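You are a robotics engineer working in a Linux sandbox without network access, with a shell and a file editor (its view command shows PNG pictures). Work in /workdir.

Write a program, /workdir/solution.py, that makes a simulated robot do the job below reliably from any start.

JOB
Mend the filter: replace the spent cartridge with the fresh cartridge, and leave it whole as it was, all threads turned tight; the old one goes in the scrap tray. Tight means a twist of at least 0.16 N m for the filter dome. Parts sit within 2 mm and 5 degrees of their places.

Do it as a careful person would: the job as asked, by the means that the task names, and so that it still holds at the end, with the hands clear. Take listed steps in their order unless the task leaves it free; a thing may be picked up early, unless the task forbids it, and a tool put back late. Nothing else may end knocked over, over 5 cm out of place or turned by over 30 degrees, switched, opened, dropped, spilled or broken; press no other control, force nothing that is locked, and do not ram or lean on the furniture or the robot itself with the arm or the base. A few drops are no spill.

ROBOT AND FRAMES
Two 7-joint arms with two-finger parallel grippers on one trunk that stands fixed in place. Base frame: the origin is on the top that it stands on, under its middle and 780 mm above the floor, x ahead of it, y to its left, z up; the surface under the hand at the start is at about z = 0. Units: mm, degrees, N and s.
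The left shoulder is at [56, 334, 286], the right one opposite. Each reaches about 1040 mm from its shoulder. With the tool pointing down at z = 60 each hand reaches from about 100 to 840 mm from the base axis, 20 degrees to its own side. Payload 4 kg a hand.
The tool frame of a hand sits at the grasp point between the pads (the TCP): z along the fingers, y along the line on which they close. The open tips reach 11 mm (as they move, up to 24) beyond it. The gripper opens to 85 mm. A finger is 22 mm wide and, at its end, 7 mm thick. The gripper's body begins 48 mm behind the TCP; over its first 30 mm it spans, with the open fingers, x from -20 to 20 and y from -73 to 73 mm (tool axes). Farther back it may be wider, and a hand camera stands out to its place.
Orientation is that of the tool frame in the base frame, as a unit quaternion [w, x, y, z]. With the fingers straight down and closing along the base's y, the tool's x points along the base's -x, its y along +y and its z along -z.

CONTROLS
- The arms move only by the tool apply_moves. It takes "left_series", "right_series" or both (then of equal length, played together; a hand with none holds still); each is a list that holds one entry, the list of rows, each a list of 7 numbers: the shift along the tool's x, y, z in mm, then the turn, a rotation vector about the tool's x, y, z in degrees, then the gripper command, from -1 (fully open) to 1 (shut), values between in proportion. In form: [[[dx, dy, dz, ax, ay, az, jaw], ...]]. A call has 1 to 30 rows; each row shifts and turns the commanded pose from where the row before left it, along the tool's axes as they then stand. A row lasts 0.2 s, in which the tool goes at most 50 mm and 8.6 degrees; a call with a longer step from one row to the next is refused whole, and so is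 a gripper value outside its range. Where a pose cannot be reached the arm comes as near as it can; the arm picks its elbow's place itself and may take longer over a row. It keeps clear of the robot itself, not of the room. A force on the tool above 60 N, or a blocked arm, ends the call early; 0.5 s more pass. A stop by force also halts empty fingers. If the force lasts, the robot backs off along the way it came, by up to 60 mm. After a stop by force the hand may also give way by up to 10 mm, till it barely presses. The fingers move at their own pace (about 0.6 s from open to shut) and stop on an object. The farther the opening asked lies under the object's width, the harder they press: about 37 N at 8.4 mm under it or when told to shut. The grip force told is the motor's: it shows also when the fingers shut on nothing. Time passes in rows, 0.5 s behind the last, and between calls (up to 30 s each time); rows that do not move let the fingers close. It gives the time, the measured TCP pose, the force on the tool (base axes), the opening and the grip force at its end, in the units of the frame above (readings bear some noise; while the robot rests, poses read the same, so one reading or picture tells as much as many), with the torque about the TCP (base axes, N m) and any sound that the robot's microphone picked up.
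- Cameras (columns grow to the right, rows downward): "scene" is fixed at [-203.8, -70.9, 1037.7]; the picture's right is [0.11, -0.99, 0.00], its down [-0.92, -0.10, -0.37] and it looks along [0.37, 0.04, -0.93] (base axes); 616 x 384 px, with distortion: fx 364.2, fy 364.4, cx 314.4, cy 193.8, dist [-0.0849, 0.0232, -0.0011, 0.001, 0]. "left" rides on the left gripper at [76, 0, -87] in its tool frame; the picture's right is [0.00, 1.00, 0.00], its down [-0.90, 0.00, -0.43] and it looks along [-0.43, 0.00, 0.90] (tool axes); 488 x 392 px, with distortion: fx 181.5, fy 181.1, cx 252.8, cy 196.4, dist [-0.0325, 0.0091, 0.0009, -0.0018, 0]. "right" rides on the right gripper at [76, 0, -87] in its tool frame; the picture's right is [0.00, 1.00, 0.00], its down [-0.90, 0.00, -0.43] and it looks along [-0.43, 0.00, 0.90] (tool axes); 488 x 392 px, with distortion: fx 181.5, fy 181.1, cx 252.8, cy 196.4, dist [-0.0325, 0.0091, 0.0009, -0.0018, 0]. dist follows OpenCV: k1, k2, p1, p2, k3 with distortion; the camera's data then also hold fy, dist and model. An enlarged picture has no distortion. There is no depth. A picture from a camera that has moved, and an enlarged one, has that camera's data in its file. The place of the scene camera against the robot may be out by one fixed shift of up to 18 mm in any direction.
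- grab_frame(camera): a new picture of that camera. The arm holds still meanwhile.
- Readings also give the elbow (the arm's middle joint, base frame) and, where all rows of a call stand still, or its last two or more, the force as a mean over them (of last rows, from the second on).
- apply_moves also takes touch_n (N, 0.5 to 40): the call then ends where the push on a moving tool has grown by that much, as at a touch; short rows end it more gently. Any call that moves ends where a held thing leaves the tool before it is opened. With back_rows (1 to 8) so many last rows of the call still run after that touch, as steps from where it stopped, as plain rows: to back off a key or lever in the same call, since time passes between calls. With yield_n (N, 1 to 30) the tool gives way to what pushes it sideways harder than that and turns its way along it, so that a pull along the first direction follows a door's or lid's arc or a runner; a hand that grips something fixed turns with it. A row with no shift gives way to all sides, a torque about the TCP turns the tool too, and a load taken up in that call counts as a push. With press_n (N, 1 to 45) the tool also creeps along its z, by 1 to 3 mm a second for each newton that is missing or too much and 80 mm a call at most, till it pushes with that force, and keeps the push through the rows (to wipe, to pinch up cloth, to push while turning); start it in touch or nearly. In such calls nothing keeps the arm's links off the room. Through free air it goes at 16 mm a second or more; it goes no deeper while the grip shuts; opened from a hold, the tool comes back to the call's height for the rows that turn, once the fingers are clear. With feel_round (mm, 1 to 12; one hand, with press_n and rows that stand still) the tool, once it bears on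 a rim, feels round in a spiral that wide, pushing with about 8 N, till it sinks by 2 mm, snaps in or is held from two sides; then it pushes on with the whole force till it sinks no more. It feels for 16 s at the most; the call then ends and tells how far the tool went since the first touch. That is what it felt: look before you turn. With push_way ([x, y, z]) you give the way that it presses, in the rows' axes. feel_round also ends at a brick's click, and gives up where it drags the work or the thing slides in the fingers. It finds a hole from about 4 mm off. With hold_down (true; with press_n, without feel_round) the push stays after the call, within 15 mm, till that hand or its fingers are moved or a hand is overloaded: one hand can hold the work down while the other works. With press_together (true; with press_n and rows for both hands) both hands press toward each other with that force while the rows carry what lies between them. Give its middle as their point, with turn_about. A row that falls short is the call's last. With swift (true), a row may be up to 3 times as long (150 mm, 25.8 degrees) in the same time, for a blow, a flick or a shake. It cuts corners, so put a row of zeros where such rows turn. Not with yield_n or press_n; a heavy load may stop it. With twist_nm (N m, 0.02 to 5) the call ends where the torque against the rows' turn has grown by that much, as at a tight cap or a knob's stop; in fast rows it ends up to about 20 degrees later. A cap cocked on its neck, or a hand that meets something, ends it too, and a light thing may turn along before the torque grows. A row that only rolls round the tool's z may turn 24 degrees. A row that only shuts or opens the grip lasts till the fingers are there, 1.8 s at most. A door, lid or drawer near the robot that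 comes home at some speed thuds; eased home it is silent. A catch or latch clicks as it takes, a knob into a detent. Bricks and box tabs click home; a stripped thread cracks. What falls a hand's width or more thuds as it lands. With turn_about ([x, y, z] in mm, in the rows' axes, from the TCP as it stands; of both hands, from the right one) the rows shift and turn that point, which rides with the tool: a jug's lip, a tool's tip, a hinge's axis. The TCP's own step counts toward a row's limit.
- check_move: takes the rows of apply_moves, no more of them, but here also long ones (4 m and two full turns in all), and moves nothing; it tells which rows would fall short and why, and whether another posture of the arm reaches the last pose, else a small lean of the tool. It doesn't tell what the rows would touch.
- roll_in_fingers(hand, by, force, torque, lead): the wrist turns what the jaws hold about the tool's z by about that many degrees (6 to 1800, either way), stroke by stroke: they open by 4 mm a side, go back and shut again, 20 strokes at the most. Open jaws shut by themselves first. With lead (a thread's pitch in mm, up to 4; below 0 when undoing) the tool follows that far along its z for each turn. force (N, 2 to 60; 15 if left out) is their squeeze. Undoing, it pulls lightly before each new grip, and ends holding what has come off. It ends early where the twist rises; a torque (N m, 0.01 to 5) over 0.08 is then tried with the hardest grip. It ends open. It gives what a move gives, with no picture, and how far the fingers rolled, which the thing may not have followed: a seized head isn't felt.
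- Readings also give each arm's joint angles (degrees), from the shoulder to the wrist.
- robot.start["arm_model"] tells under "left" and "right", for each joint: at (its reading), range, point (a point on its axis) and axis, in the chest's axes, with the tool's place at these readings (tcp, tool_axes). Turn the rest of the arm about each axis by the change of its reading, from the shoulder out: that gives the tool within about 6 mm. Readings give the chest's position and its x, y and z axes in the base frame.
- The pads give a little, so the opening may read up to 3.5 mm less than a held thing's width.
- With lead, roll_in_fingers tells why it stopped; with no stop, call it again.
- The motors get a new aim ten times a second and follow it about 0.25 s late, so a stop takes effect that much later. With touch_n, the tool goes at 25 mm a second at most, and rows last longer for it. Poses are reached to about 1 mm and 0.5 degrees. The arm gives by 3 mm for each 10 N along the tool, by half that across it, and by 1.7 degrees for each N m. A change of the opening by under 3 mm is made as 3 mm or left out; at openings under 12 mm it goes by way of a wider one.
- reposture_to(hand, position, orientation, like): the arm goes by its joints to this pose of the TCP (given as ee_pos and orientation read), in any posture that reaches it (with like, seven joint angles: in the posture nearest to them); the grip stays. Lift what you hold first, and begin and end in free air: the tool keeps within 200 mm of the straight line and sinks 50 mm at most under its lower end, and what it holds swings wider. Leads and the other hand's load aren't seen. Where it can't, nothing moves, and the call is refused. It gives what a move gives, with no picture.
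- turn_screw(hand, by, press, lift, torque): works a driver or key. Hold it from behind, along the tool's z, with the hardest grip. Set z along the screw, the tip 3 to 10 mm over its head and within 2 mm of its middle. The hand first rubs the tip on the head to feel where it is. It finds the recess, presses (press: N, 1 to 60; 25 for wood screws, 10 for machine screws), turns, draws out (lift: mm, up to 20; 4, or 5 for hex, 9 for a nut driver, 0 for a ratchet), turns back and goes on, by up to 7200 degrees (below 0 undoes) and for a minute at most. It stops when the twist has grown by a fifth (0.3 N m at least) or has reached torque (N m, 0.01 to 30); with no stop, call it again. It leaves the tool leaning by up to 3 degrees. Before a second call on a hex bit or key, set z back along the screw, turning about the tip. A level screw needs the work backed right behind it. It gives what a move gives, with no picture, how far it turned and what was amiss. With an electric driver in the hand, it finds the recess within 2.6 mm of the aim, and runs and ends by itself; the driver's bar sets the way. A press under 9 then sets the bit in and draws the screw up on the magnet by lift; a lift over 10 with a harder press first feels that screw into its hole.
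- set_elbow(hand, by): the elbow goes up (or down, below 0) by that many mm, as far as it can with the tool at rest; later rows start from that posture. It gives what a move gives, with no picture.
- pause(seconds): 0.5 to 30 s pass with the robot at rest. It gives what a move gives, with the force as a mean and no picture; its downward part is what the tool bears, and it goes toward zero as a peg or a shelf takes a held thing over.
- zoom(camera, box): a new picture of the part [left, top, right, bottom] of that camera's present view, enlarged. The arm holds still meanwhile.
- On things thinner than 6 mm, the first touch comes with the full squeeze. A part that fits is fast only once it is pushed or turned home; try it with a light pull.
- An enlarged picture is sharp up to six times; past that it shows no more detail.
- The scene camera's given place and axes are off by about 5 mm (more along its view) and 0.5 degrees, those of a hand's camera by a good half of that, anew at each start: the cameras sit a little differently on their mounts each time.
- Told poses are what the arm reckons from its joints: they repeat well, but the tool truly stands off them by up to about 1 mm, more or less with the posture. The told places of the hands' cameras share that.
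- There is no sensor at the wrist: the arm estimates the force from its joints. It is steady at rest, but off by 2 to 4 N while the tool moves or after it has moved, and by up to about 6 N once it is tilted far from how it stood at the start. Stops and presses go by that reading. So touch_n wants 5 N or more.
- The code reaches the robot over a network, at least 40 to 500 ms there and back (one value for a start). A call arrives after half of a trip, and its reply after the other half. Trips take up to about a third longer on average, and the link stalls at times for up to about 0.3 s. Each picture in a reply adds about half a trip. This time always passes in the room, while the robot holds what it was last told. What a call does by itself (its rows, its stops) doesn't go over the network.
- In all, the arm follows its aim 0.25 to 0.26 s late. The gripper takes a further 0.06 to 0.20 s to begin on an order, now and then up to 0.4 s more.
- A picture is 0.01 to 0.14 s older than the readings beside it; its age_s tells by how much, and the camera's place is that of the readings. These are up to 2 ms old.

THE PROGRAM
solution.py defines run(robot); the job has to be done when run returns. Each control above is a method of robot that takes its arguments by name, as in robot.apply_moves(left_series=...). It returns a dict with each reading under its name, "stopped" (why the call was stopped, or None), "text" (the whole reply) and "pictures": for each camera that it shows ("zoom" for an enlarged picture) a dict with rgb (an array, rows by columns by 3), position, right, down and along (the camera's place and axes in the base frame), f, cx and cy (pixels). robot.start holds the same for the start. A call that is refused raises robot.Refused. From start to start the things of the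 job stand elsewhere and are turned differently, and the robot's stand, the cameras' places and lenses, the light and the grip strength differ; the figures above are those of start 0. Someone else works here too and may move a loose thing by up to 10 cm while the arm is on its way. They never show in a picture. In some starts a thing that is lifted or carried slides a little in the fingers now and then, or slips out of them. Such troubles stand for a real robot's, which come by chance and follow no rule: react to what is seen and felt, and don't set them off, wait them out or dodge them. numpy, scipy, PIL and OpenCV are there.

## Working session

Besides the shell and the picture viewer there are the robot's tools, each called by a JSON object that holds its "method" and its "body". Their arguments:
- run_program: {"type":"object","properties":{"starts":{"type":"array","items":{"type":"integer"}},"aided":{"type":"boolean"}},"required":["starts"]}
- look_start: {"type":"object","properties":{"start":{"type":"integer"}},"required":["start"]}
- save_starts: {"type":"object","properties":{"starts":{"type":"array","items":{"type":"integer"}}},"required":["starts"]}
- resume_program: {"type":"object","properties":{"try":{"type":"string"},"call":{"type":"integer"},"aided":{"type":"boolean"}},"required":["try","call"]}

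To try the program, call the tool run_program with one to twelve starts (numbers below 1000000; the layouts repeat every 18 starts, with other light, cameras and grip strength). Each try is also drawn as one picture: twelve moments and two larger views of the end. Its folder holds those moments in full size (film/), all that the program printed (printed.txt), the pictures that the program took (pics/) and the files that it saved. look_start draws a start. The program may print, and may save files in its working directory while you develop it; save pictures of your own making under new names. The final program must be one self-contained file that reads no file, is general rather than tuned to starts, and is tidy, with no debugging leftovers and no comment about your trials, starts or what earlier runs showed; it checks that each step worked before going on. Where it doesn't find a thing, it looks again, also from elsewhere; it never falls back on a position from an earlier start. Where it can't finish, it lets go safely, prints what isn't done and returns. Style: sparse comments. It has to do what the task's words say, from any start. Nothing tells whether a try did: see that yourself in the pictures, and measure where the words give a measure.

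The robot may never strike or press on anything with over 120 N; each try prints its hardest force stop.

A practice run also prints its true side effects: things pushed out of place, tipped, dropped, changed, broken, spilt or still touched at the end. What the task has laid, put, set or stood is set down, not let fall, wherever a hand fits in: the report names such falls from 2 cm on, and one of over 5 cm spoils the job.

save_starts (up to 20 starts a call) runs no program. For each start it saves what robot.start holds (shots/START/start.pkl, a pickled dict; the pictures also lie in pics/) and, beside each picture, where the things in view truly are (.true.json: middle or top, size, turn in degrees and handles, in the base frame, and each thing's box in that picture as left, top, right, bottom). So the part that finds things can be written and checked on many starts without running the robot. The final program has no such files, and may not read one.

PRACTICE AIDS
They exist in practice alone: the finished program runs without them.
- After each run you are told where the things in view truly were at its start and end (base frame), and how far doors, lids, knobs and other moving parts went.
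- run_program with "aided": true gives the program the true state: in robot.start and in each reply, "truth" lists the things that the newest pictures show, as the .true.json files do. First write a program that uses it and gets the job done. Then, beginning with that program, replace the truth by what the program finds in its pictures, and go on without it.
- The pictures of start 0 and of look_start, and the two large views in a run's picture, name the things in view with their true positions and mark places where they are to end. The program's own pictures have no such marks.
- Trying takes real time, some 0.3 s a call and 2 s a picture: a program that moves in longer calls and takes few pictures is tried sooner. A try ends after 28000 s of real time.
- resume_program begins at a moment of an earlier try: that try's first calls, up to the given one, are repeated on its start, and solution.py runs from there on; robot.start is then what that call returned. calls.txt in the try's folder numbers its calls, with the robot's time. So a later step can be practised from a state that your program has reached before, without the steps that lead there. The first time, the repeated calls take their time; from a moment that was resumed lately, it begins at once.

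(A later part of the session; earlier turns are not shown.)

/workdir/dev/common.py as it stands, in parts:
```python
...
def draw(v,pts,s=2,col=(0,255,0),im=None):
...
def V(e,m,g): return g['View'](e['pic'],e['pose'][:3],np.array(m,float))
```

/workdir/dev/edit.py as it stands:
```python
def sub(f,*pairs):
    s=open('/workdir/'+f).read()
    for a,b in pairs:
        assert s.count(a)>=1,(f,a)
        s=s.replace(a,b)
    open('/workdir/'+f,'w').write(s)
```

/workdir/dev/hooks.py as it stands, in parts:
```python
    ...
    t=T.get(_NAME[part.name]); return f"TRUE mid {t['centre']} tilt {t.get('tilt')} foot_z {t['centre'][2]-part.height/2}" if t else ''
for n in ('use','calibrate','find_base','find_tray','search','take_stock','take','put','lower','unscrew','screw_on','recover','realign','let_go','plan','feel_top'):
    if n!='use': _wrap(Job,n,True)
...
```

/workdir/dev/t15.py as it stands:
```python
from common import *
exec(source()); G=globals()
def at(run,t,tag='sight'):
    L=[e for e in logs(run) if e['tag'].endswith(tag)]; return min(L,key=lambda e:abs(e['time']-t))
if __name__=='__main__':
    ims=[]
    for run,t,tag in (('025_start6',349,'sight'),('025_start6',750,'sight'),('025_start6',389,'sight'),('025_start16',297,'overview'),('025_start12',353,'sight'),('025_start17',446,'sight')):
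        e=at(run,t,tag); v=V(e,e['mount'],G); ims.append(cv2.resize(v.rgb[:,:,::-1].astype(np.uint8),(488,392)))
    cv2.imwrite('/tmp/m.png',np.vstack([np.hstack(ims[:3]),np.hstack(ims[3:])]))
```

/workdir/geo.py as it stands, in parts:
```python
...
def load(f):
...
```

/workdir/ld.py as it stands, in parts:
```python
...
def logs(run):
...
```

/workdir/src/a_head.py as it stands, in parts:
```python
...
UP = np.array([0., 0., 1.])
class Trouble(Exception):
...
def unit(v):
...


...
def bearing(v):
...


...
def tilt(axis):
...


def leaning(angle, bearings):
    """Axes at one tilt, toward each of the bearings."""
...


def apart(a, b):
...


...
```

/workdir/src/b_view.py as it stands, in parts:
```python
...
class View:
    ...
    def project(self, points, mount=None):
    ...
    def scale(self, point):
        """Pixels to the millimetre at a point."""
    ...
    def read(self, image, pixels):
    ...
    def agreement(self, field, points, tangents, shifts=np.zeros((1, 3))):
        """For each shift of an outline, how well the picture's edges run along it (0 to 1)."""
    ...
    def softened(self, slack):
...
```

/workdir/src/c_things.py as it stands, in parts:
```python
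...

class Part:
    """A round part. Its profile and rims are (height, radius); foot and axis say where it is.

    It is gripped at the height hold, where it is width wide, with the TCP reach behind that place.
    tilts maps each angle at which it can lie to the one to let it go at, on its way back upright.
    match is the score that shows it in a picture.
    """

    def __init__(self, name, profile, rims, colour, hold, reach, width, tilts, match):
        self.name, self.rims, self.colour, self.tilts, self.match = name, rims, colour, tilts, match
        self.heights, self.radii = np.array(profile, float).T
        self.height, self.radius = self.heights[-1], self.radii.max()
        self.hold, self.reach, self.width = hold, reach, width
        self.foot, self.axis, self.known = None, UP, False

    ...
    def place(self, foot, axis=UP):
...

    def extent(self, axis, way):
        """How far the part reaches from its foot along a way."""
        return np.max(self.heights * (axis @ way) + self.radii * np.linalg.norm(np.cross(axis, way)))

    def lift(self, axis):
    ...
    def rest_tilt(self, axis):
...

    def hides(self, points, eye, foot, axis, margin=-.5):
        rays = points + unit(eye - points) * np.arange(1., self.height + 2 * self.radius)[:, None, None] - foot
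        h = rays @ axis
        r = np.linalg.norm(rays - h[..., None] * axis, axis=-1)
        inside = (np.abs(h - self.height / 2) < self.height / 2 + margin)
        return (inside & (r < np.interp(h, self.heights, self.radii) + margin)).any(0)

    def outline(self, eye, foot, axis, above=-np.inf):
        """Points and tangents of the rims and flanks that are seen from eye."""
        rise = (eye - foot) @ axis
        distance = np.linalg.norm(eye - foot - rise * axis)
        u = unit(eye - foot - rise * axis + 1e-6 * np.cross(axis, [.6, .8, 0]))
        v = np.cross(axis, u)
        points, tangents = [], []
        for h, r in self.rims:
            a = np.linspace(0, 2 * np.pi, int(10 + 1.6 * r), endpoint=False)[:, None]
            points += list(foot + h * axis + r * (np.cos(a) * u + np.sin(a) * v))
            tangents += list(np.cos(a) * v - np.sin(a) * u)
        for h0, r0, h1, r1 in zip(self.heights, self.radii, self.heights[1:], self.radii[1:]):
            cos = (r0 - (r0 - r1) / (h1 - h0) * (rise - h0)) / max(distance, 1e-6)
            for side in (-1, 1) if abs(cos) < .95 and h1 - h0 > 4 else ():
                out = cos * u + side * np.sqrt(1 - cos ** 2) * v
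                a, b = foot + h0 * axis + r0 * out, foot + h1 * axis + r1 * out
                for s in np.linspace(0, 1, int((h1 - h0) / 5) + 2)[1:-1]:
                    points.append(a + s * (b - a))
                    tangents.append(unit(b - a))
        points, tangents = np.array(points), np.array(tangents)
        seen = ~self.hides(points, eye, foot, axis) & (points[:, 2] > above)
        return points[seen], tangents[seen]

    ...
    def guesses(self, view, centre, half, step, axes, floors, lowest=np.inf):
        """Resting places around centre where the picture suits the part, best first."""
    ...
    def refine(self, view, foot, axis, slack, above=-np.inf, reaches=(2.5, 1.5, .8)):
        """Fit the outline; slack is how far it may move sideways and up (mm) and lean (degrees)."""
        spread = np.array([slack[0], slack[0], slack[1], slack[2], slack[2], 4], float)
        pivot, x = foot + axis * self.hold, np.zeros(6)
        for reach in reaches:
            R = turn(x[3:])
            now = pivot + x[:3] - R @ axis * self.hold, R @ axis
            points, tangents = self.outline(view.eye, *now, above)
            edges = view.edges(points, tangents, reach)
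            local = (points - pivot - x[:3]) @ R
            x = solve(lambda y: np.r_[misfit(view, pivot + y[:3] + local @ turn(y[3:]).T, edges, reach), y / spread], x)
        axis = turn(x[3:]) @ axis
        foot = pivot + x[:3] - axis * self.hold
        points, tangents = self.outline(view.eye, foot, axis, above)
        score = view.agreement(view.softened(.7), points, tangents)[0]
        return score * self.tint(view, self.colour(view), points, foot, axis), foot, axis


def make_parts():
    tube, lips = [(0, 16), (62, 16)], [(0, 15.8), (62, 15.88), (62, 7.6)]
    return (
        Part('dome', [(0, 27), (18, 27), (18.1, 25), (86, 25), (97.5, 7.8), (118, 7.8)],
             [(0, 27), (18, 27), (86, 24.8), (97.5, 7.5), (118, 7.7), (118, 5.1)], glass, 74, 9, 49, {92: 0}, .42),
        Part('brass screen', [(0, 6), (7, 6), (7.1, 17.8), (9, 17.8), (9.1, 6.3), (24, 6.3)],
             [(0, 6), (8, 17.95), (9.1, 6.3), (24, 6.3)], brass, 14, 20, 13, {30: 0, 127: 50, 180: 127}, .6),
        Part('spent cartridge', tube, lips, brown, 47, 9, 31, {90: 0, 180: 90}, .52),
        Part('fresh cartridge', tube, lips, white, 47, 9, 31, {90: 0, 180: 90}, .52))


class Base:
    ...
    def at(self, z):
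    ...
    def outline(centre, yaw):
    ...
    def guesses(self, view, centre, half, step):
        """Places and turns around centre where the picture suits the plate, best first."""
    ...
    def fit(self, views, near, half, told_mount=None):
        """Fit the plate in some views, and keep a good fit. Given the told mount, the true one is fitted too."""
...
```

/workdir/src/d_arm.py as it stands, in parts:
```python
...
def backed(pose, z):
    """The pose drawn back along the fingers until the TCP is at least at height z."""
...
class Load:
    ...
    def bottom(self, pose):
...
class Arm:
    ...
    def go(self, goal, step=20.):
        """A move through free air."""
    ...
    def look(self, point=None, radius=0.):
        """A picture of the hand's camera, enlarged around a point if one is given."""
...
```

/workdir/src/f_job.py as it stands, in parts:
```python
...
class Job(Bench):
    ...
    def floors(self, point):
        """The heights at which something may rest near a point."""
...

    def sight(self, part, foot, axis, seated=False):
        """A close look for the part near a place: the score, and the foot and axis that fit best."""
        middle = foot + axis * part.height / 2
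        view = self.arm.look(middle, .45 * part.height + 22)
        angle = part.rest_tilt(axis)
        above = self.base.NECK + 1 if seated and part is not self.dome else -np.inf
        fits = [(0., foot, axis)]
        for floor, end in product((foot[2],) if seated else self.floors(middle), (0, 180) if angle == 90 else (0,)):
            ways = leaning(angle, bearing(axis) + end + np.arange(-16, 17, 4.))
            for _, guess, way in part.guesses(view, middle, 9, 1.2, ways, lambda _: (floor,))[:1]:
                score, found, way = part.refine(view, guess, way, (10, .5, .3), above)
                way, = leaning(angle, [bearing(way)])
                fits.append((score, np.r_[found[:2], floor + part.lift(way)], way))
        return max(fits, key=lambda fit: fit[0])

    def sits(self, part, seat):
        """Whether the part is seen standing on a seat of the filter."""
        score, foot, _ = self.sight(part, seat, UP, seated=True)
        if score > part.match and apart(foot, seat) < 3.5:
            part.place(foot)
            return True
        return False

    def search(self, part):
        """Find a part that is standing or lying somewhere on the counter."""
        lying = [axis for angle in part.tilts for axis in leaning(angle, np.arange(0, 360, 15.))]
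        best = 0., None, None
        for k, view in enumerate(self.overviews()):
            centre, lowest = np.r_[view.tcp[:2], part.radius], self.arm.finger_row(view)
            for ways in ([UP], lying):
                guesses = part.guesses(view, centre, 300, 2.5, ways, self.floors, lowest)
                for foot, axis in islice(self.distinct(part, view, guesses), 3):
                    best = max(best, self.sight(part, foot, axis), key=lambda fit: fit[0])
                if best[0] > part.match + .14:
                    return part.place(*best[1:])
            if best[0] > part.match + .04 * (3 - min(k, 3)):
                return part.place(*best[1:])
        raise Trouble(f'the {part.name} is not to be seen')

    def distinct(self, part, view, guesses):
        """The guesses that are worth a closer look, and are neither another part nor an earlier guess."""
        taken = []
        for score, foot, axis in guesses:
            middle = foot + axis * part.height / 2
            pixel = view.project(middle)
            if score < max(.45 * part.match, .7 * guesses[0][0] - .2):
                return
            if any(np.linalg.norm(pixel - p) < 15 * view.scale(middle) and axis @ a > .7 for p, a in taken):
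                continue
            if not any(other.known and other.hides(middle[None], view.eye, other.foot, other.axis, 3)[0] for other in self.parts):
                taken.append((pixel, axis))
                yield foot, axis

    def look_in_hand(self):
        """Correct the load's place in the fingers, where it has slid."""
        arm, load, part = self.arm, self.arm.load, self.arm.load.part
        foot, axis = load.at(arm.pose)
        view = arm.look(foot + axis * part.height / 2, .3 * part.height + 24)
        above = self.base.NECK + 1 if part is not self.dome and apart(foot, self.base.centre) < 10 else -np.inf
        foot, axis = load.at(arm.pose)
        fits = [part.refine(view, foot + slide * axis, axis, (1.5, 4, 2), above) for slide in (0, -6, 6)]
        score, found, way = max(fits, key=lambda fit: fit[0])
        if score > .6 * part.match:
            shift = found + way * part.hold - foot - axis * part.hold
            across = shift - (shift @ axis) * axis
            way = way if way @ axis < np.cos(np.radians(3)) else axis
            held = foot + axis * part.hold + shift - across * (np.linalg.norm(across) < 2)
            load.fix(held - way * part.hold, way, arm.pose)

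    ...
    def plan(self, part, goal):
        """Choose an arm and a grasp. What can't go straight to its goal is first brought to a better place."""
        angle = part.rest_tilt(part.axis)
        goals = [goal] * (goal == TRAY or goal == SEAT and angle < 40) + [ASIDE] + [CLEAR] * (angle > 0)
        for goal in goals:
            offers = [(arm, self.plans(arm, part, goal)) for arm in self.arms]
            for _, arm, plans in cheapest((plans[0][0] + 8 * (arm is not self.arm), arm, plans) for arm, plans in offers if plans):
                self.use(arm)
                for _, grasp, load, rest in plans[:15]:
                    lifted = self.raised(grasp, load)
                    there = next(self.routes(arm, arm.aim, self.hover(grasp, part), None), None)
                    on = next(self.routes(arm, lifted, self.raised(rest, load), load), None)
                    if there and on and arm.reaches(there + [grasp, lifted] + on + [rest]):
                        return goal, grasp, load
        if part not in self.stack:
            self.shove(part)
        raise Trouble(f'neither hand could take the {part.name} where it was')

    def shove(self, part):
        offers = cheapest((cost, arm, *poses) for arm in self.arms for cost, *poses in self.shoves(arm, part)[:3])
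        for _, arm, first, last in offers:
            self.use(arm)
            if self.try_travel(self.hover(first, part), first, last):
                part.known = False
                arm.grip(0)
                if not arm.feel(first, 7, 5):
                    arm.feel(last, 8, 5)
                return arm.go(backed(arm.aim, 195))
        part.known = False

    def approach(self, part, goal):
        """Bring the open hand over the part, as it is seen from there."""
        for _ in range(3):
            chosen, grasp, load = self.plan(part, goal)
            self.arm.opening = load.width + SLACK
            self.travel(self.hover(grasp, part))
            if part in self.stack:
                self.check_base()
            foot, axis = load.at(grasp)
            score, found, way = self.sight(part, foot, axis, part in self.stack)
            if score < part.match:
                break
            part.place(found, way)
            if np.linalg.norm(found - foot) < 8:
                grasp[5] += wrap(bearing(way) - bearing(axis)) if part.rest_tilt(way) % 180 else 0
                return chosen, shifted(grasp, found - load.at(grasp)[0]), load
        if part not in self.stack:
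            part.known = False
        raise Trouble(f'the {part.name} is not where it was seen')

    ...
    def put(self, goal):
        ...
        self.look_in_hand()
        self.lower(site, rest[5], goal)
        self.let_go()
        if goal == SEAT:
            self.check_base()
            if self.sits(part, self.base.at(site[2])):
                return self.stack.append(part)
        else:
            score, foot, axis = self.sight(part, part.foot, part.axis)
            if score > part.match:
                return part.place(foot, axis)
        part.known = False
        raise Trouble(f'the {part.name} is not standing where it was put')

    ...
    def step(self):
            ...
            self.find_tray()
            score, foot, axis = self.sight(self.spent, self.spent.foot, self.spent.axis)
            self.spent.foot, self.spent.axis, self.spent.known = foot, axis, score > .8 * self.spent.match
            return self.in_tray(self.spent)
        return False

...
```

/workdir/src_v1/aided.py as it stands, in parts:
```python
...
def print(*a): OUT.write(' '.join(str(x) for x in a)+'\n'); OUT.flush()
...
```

```bash
cd /workdir && python - <<'E'
import sys; sys.path.insert(0,'dev')
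from edit import sub
sub('src/c_things.py',
("""class Part:
""","""def ring(centre, axis, radius):
    u = unit(np.cross(axis, [.48, .64, .6]))
    a = np.linspace(0, 2 * np.pi, int(10 + 1.6 * radius), endpoint=False)[:, None]
    out = np.cos(a) * u + np.sin(a) * np.cross(axis, u)
    return centre + radius * out, np.cross(axis, out)


class Part:
"""),
("""    match is the score that shows it in a picture.
""","""    match is the score that shows it in a picture. A bore tells the top from the closed bottom.
"""),
("tilts, match):","tilts, match, bore=0.):"),
("self.hold, self.reach, self.width = hold, reach, width","self.hold, self.reach, self.width, self.bore = hold, reach, width, bore"),
("""        points, tangents = [], []
        for h, r in self.rims:
            a = np.linspace(0, 2 * np.pi, int(10 + 1.6 * r), endpoint=False)[:, None]
            points += list(foot + h * axis + r * (np.cos(a) * u + np.sin(a) * v))
            tangents += list(np.cos(a) * v - np.sin(a) * u)
""","""        points, tangents = map(list, np.hstack([ring(foot + h * axis, axis, r) for h, r in self.rims]))
"""),
("""        score = view.agreement(view.softened(.7), points, tangents)[0]
""","""        score = view.agreement(view.softened(.7), points, tangents)[0]
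        if self.bore and unit(foot - view.eye) @ axis > .2:
            score -= .5 * max(view.agreement(view.softened(.7), *ring(foot, axis, self.bore))[0] - .15, 0)
"""),
("{90: 0, 180: 90}, .52)","{90: 0, 180: 90}, .52, 7.6)"))
s=open('src/f_job.py').read()
a=s.index("    def sight("); b=s.index("    def sits(")
s=s[:a]+'''    def sight(self, part, foot, axis, seated=False, any_way=False):
        """A close look for the part near a place: the score, and the foot and axis that fit best."""
        middle = foot + axis * part.height / 2
        view = self.arm.look(middle, .45 * part.height + 22)
        above = self.base.NECK + 1 if seated and part is not self.dome else -np.inf
        angles = (0, *part.tilts) if any_way else (part.rest_tilt(axis),)
        bearings = bearing(axis) + (np.arange(0, 360, 10.) if any_way else np.arange(-16, 17, 4.))
        fits = [(0., foot, axis)]
        for floor, angle in product((foot[2],) if seated else self.floors(middle), angles):
            for _, guess, way in part.guesses(view, middle, 9, 1.2, leaning(angle, bearings), lambda _: (floor,))[:1]:
                for end in (0, 1) if part.bore and not seated else (0,):
                    start = guess + end * part.height * way, (1 - 2 * end) * way
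                    score, found, fitted = part.refine(view, *start, (10, .5, .3), above)
                    fitted, = leaning(part.rest_tilt(fitted), [bearing(fitted)])
                    fits.append((score - .03 * (fitted @ axis < 0), np.r_[found[:2], floor + part.lift(fitted)], fitted))
        return max(fits, key=lambda fit: fit[0])

'''+s[b:]
a=s.index("    def distinct("); b=s.index("    def look_in_hand(")
s=s[:a]+'''    def distinct(self, part, view, guesses):
        """The guesses that are worth a closer look, and are neither another part nor an earlier guess."""
        taken = []
        for score, foot, axis in guesses:
            if score < max(.45 * part.match, .7 * guesses[0][0] - .2):
                return
            ray = foot + axis * part.height / 2 - view.eye
            behind = view.eye - ray * view.eye[2] / ray[2]
            if all(apart(behind, other) > 12 for other in taken) and not any(
                    other.known and other.hides(behind[None], view.eye, other.foot, other.axis, 2)[0] for other in self.parts):
                taken.append(behind)
                yield foot, axis

'''+s[b:]
s=s.replace("best = max(best, self.sight(part, foot, axis), key","best = max(best, self.sight(part, foot, axis, any_way=True), key")
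open('src/f_job.py','w').write(s)
E
cat > dev/t18.py <<'E'
from t15 import *
import time
class R: start=pickle.load(open('/workdir/shots/0/start.pkl','rb'))
NAME={'dome':'filter dome'}
def again(run,t,name,any_way=True,tag='sight'):
    e=at(run,t,tag); v=V(e,e['mount'],G)
    j=Job(R); j.base.centre=np.array([117.,-5,0]); j.arm=j.arms[0]; j.arm.look=lambda *a:v
    part=[p for p in j.parts if p.name.startswith(name)][0]; tr=e['truth'][NAME.get(part.name,part.name)]
    t0=time.time(); s,f,a=j.sight(part,e['args'][0]-UP*part.height/2,UP,any_way=any_way)
    print(run,t,name,f'{s:.2f}',(f+a*part.height/2).round(),f'tilt {tilt(a):.0f} bearing {bearing(a):.0f}','true',tr['centre'],tr['tilt'],f'{time.time()-t0:.1f}s')
    return v,part,f,a
if __name__=='__main__':
    for t in (343,346,349,352,389,701,750): again('025_start6',t,'spent')
    for t in (346,349,353): again('025_start12',t,'brass')
    for t in (424,540): again('025_start17',t,'fresh')
    again('020_start0',405,'fresh'); again('020_start0',408,'fresh'); again('024_start32',530,'dome')
    for r in ('025_start7','025_start14'):
        for e in logs(r):
            if 'search' in e['tag'] and e['tag'].endswith('sight') and e['time']>300: again(r,e['time'],'fresh' if r[-1]=='7' else 'brass')
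E
cd dev && python t18.py
```

```text
025_start6 343 spent 0.55 [182.  38.  31.] tilt 180 bearing 0 true [62.0, 89.0, 16.0] 91 1.0s
025_start6 346 spent 0.26 [95. 75. 49.] tilt 180 bearing 0 true [62.0, 89.0, 16.0] 91 1.0s
025_start6 349 spent 0.71 [63. 89. 16.] tilt 90 bearing 163 true [62.0, 89.0, 16.0] 91 1.0s
025_start6 352 spent 0.46 [ 67. 104.  16.] tilt 90 bearing -108 true [62.0, 89.0, 16.0] 91 1.0s
025_start6 389 spent 0.64 [64. 89. 16.] tilt 90 bearing 163 true [62.0, 89.0, 16.0] 91 0.9s
025_start6 701 spent 0.69 [ 158. -155.   16.] tilt 90 bearing 140 true [159.0, -155.0, 16.0] 91 1.1s
025_start6 750 spent 0.55 [ 159. -155.   16.] tilt 90 bearing 141 true [159.0, -155.0, 16.0] 91 1.0s
025_start12 346 brass 0.56 [172.  -3.  12.] tilt 127 bearing -107 true [172.0, -3.0, 13.0] 127 0.7s
025_start12 349 brass 0.56 [172.  -3.  12.] tilt 127 bearing -107 true [172.0, -3.0, 13.0] 127 0.8s
025_start12 353 brass 0.56 [172.  -3.  12.] tilt 127 bearing -107 true [172.0, -3.0, 13.0] 127 0.8s
025_start17 424 fresh 0.68 [130. -11.  69.] tilt 0 bearing 0 true [130.0, -11.0, 69.0] 0 1.2s
025_start17 540 fresh 0.74 [130. -12.  69.] tilt 0 bearing 0 true [130.0, -11.0, 69.0] 0 1.2s
020_start0 405 fresh 0.69 [ -15. -105.   31.] tilt 0 bearing 0 true [-16.0, -107.0, 31.0] 0 1.0s
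020_start0 408 fresh 0.21 [249. -11.  31.] tilt 0 bearing 0 true [-16.0, -107.0, 31.0] 0 0.8s
024_start32 530 dome 0.73 [179.  96.  59.] tilt 0 bearing 0 true [179.0, 96.0, 59.0] 0 0.8s
025_start7 420.7 fresh 0.35 [-184. -270.   16.] tilt 90 bearing -147 true [188.0, -113.0, 16.0] 91 0.8s
025_start7 422.1 fresh 0.65 [132.  -4.  69.] tilt 180 bearing 0 true [188.0, -113.0, 16.0] 91 1.5s
025_start7 423.6 fresh 0.20 [247.  30.  31.] tilt 0 bearing 0 true [188.0, -113.0, 16.0] 91 0.7s
025_start7 443.0 fresh 0.79 [ 188. -113.   16.] tilt 90 bearing -49 true [188.0, -113.0, 16.0] 91 0.8s
025_start7 444.4 fresh 0.78 [ 188. -113.   16.] tilt 90 bearing -49 true [188.0, -113.0, 16.0] 91 0.7s
025_start7 445.8 fresh 0.55 [ -70. -222.   16.] tilt 90 bearing 124 true [188.0, -113.0, 16.0] 91 0.7s
025_start14 616.5 brass 0.87 [165. -29.  13.] tilt 30 bearing -8 true [164.0, -30.0, 13.0] 29 0.9s
025_start14 622.0 brass 0.87 [165. -29.  13.] tilt 30 bearing -8 true [164.0, -30.0, 13.0] 29 0.9s
025_start14 624.5 brass 0.88 [165. -29.  13.] tilt 30 bearing -8 true [164.0, -30.0, 13.0] 29 1.2s
025_start14 626.9 brass 0.87 [165. -29.  13.] tilt 30 bearing -8 true [164.0, -30.0, 13.0] 29 0.9s
```

```bash
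cd /workdir/dev && cat > t19.py <<'E'
from t18 import *
ims=[]
for a in (('025_start12',353,'brass'),('025_start14',616.5,'brass'),('025_start6',750,'spent'),('025_start7',443,'fresh')):
    v,part,f,ax=again(*a); pts,_=part.outline(v.eye,f,ax); im=draw(v,pts,2); c=v.project(f+ax*part.height/2)*2
    h=int((part.height*.6+12)*v.scale(f)*2); ims.append(cv2.resize(cv2.getRectSubPix(im,(2*h,2*h),tuple(map(float,c))),(380,380)))
cv2.imwrite('/tmp/m.png',np.hstack(ims))
E
python t19.py >/dev/null
```

```text
(no output)
```

View /tmp/m.png

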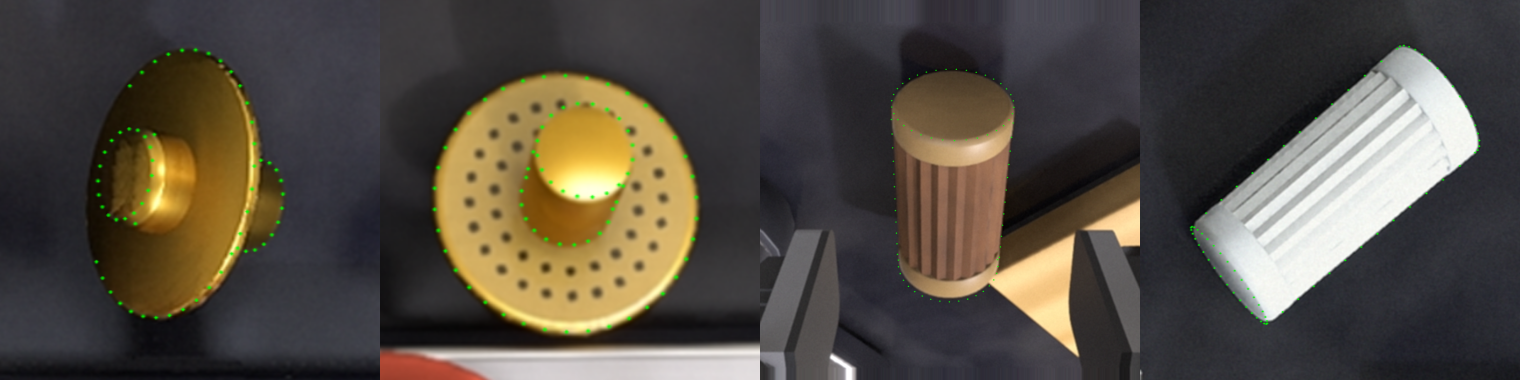

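```bash
cd /workdir && python - <<'E'
import sys; sys.path.insert(0,'dev')
from edit import sub
sub('src/c_things.py',("""    def hides(self""","""    def margin(self, score, axis):
        \"\"\"By how much a score shows the part; one that lies has fainter edges, one on its head plainer ones.\"\"\"
        angle = self.rest_tilt(axis)
        return score - self.match + (-.08 if angle == 180 else .12 if angle > 60 else 0)

    def hides(self"""))
sub('src/f_job.py',
("near a place: the score, and","near a place: the margin, and"),
("""        return max(fits, key=lambda fit: fit[0])

    def sits""","""        score, foot, axis = max(fits, key=lambda fit: fit[0])
        return part.margin(score, axis), foot, axis

    def sits"""),
("""        score, foot, _ = self.sight(part, seat, UP, seated=True)
        if score > part.match and""","""        margin, foot, _ = self.sight(part, seat, UP, seated=True)
        if margin > 0 and"""),
("""                    best = max(best, self.sight(part, foot, axis, any_way=True), key=lambda fit: fit[0])
                if best[0] > part.match + .14:
                    return part.place(*best[1:])
            if best[0] > part.match + .04 * (3 - min(k, 3)):
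""","""                    margin, foot, axis = self.sight(part, foot, axis, any_way=True)
                    margin -= .1 * sum(apart(foot + axis * part.height / 2, place) < 12 for place in part.missed_at)
                    best = max(best, (margin, foot, axis), key=lambda fit: fit[0])
                if best[0] > .14:
                    return part.place(*best[1:])
            if best[0] > .04 * max(3 - k, 0):
"""),
("""            score, found, way = self.sight(part, foot, axis, part in self.stack)
            if score < part.match:
""","""            margin, found, way = self.sight(part, foot, axis, part in self.stack)
            if margin < 0:
"""),
("""        if part not in self.stack:
            part.known = False
        raise Trouble(f'the {part.name} is not where""","""        if part not in self.stack:
            part.lose()
        raise Trouble(f'the {part.name} is not where"""),
("""                return arm.go(backed(arm.aim, 195))
        part.known = False
""","""                return arm.go(backed(arm.aim, 195))
        part.lose()
"""),
("""            score, foot, axis = self.sight(part, part.foot, part.axis)
            if score > part.match:
""","""            margin, foot, axis = self.sight(part, part.foot, part.axis)
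            if margin > 0:
"""),
("""            score, foot, axis = self.sight(self.spent, self.spent.foot, self.spent.axis)
            self.spent.foot, self.spent.axis, self.spent.known = foot, axis, score > .8 * self.spent.match
""","""            margin, foot, axis = self.sight(self.spent, self.spent.foot, self.spent.axis)
            self.spent.foot, self.spent.axis, self.spent.known = foot, axis, margin > -.1
"""))
sub('src/c_things.py',("self.foot, self.axis, self.known = None, UP, False","self.foot, self.axis, self.known, self.missed_at = None, UP, False, []"),
("""    def extent(self""","""    def lose(self):
        self.missed_at.append(self.middle)
        self.known = False

    def extent(self"""))
sub('dev/hooks.py',("'plan','feel_top')","'plan','feel_top','shove')"))
E
grep -n "match" src/f_job.py; cd dev && python t14.py | cut -c1-150 | sed -n '2,4p;10,11p'; cd ..; cat > dev/scen.py <<'E'

SCEN={6:[('spent',1,.35,20)],7:[('fresh',1,.3,20)],12:[('brass',1,.3,0)],14:[('brass',1,.0,15)],16:[('dome',1,.7,10)],17:[('fresh',1,.9,0)],13:[('fresh',1,.5,-25)],5:[('dome',2,.15,-20)]}
E
./mk.sh dev/hooks.py dev/scen.py dev/drop.py
```

```text
160:            if score < max(.45 * part.match, .7 * guesses[0][0] - .2):
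178:        if score > .6 * part.match:
Traceback (most recent call last):
  File "/workdir/dev/t14.py", line 9, in <module>
    j=Job(R); j.base.centre=np.array([117.,-5,0]); j.base.yaw=90; j.base.known=True; j.restack(); j.tray.find(v,j.base); j.counter.add(v,v.tcp-25*UP)
                                                                                                                         ~~~~~~~~~~~~~^^^^^^^^^^^^^^^
  File "<string>", line 428, in add
ValueError: operands could not be broadcast together with shapes (401,401) (3,) 
```

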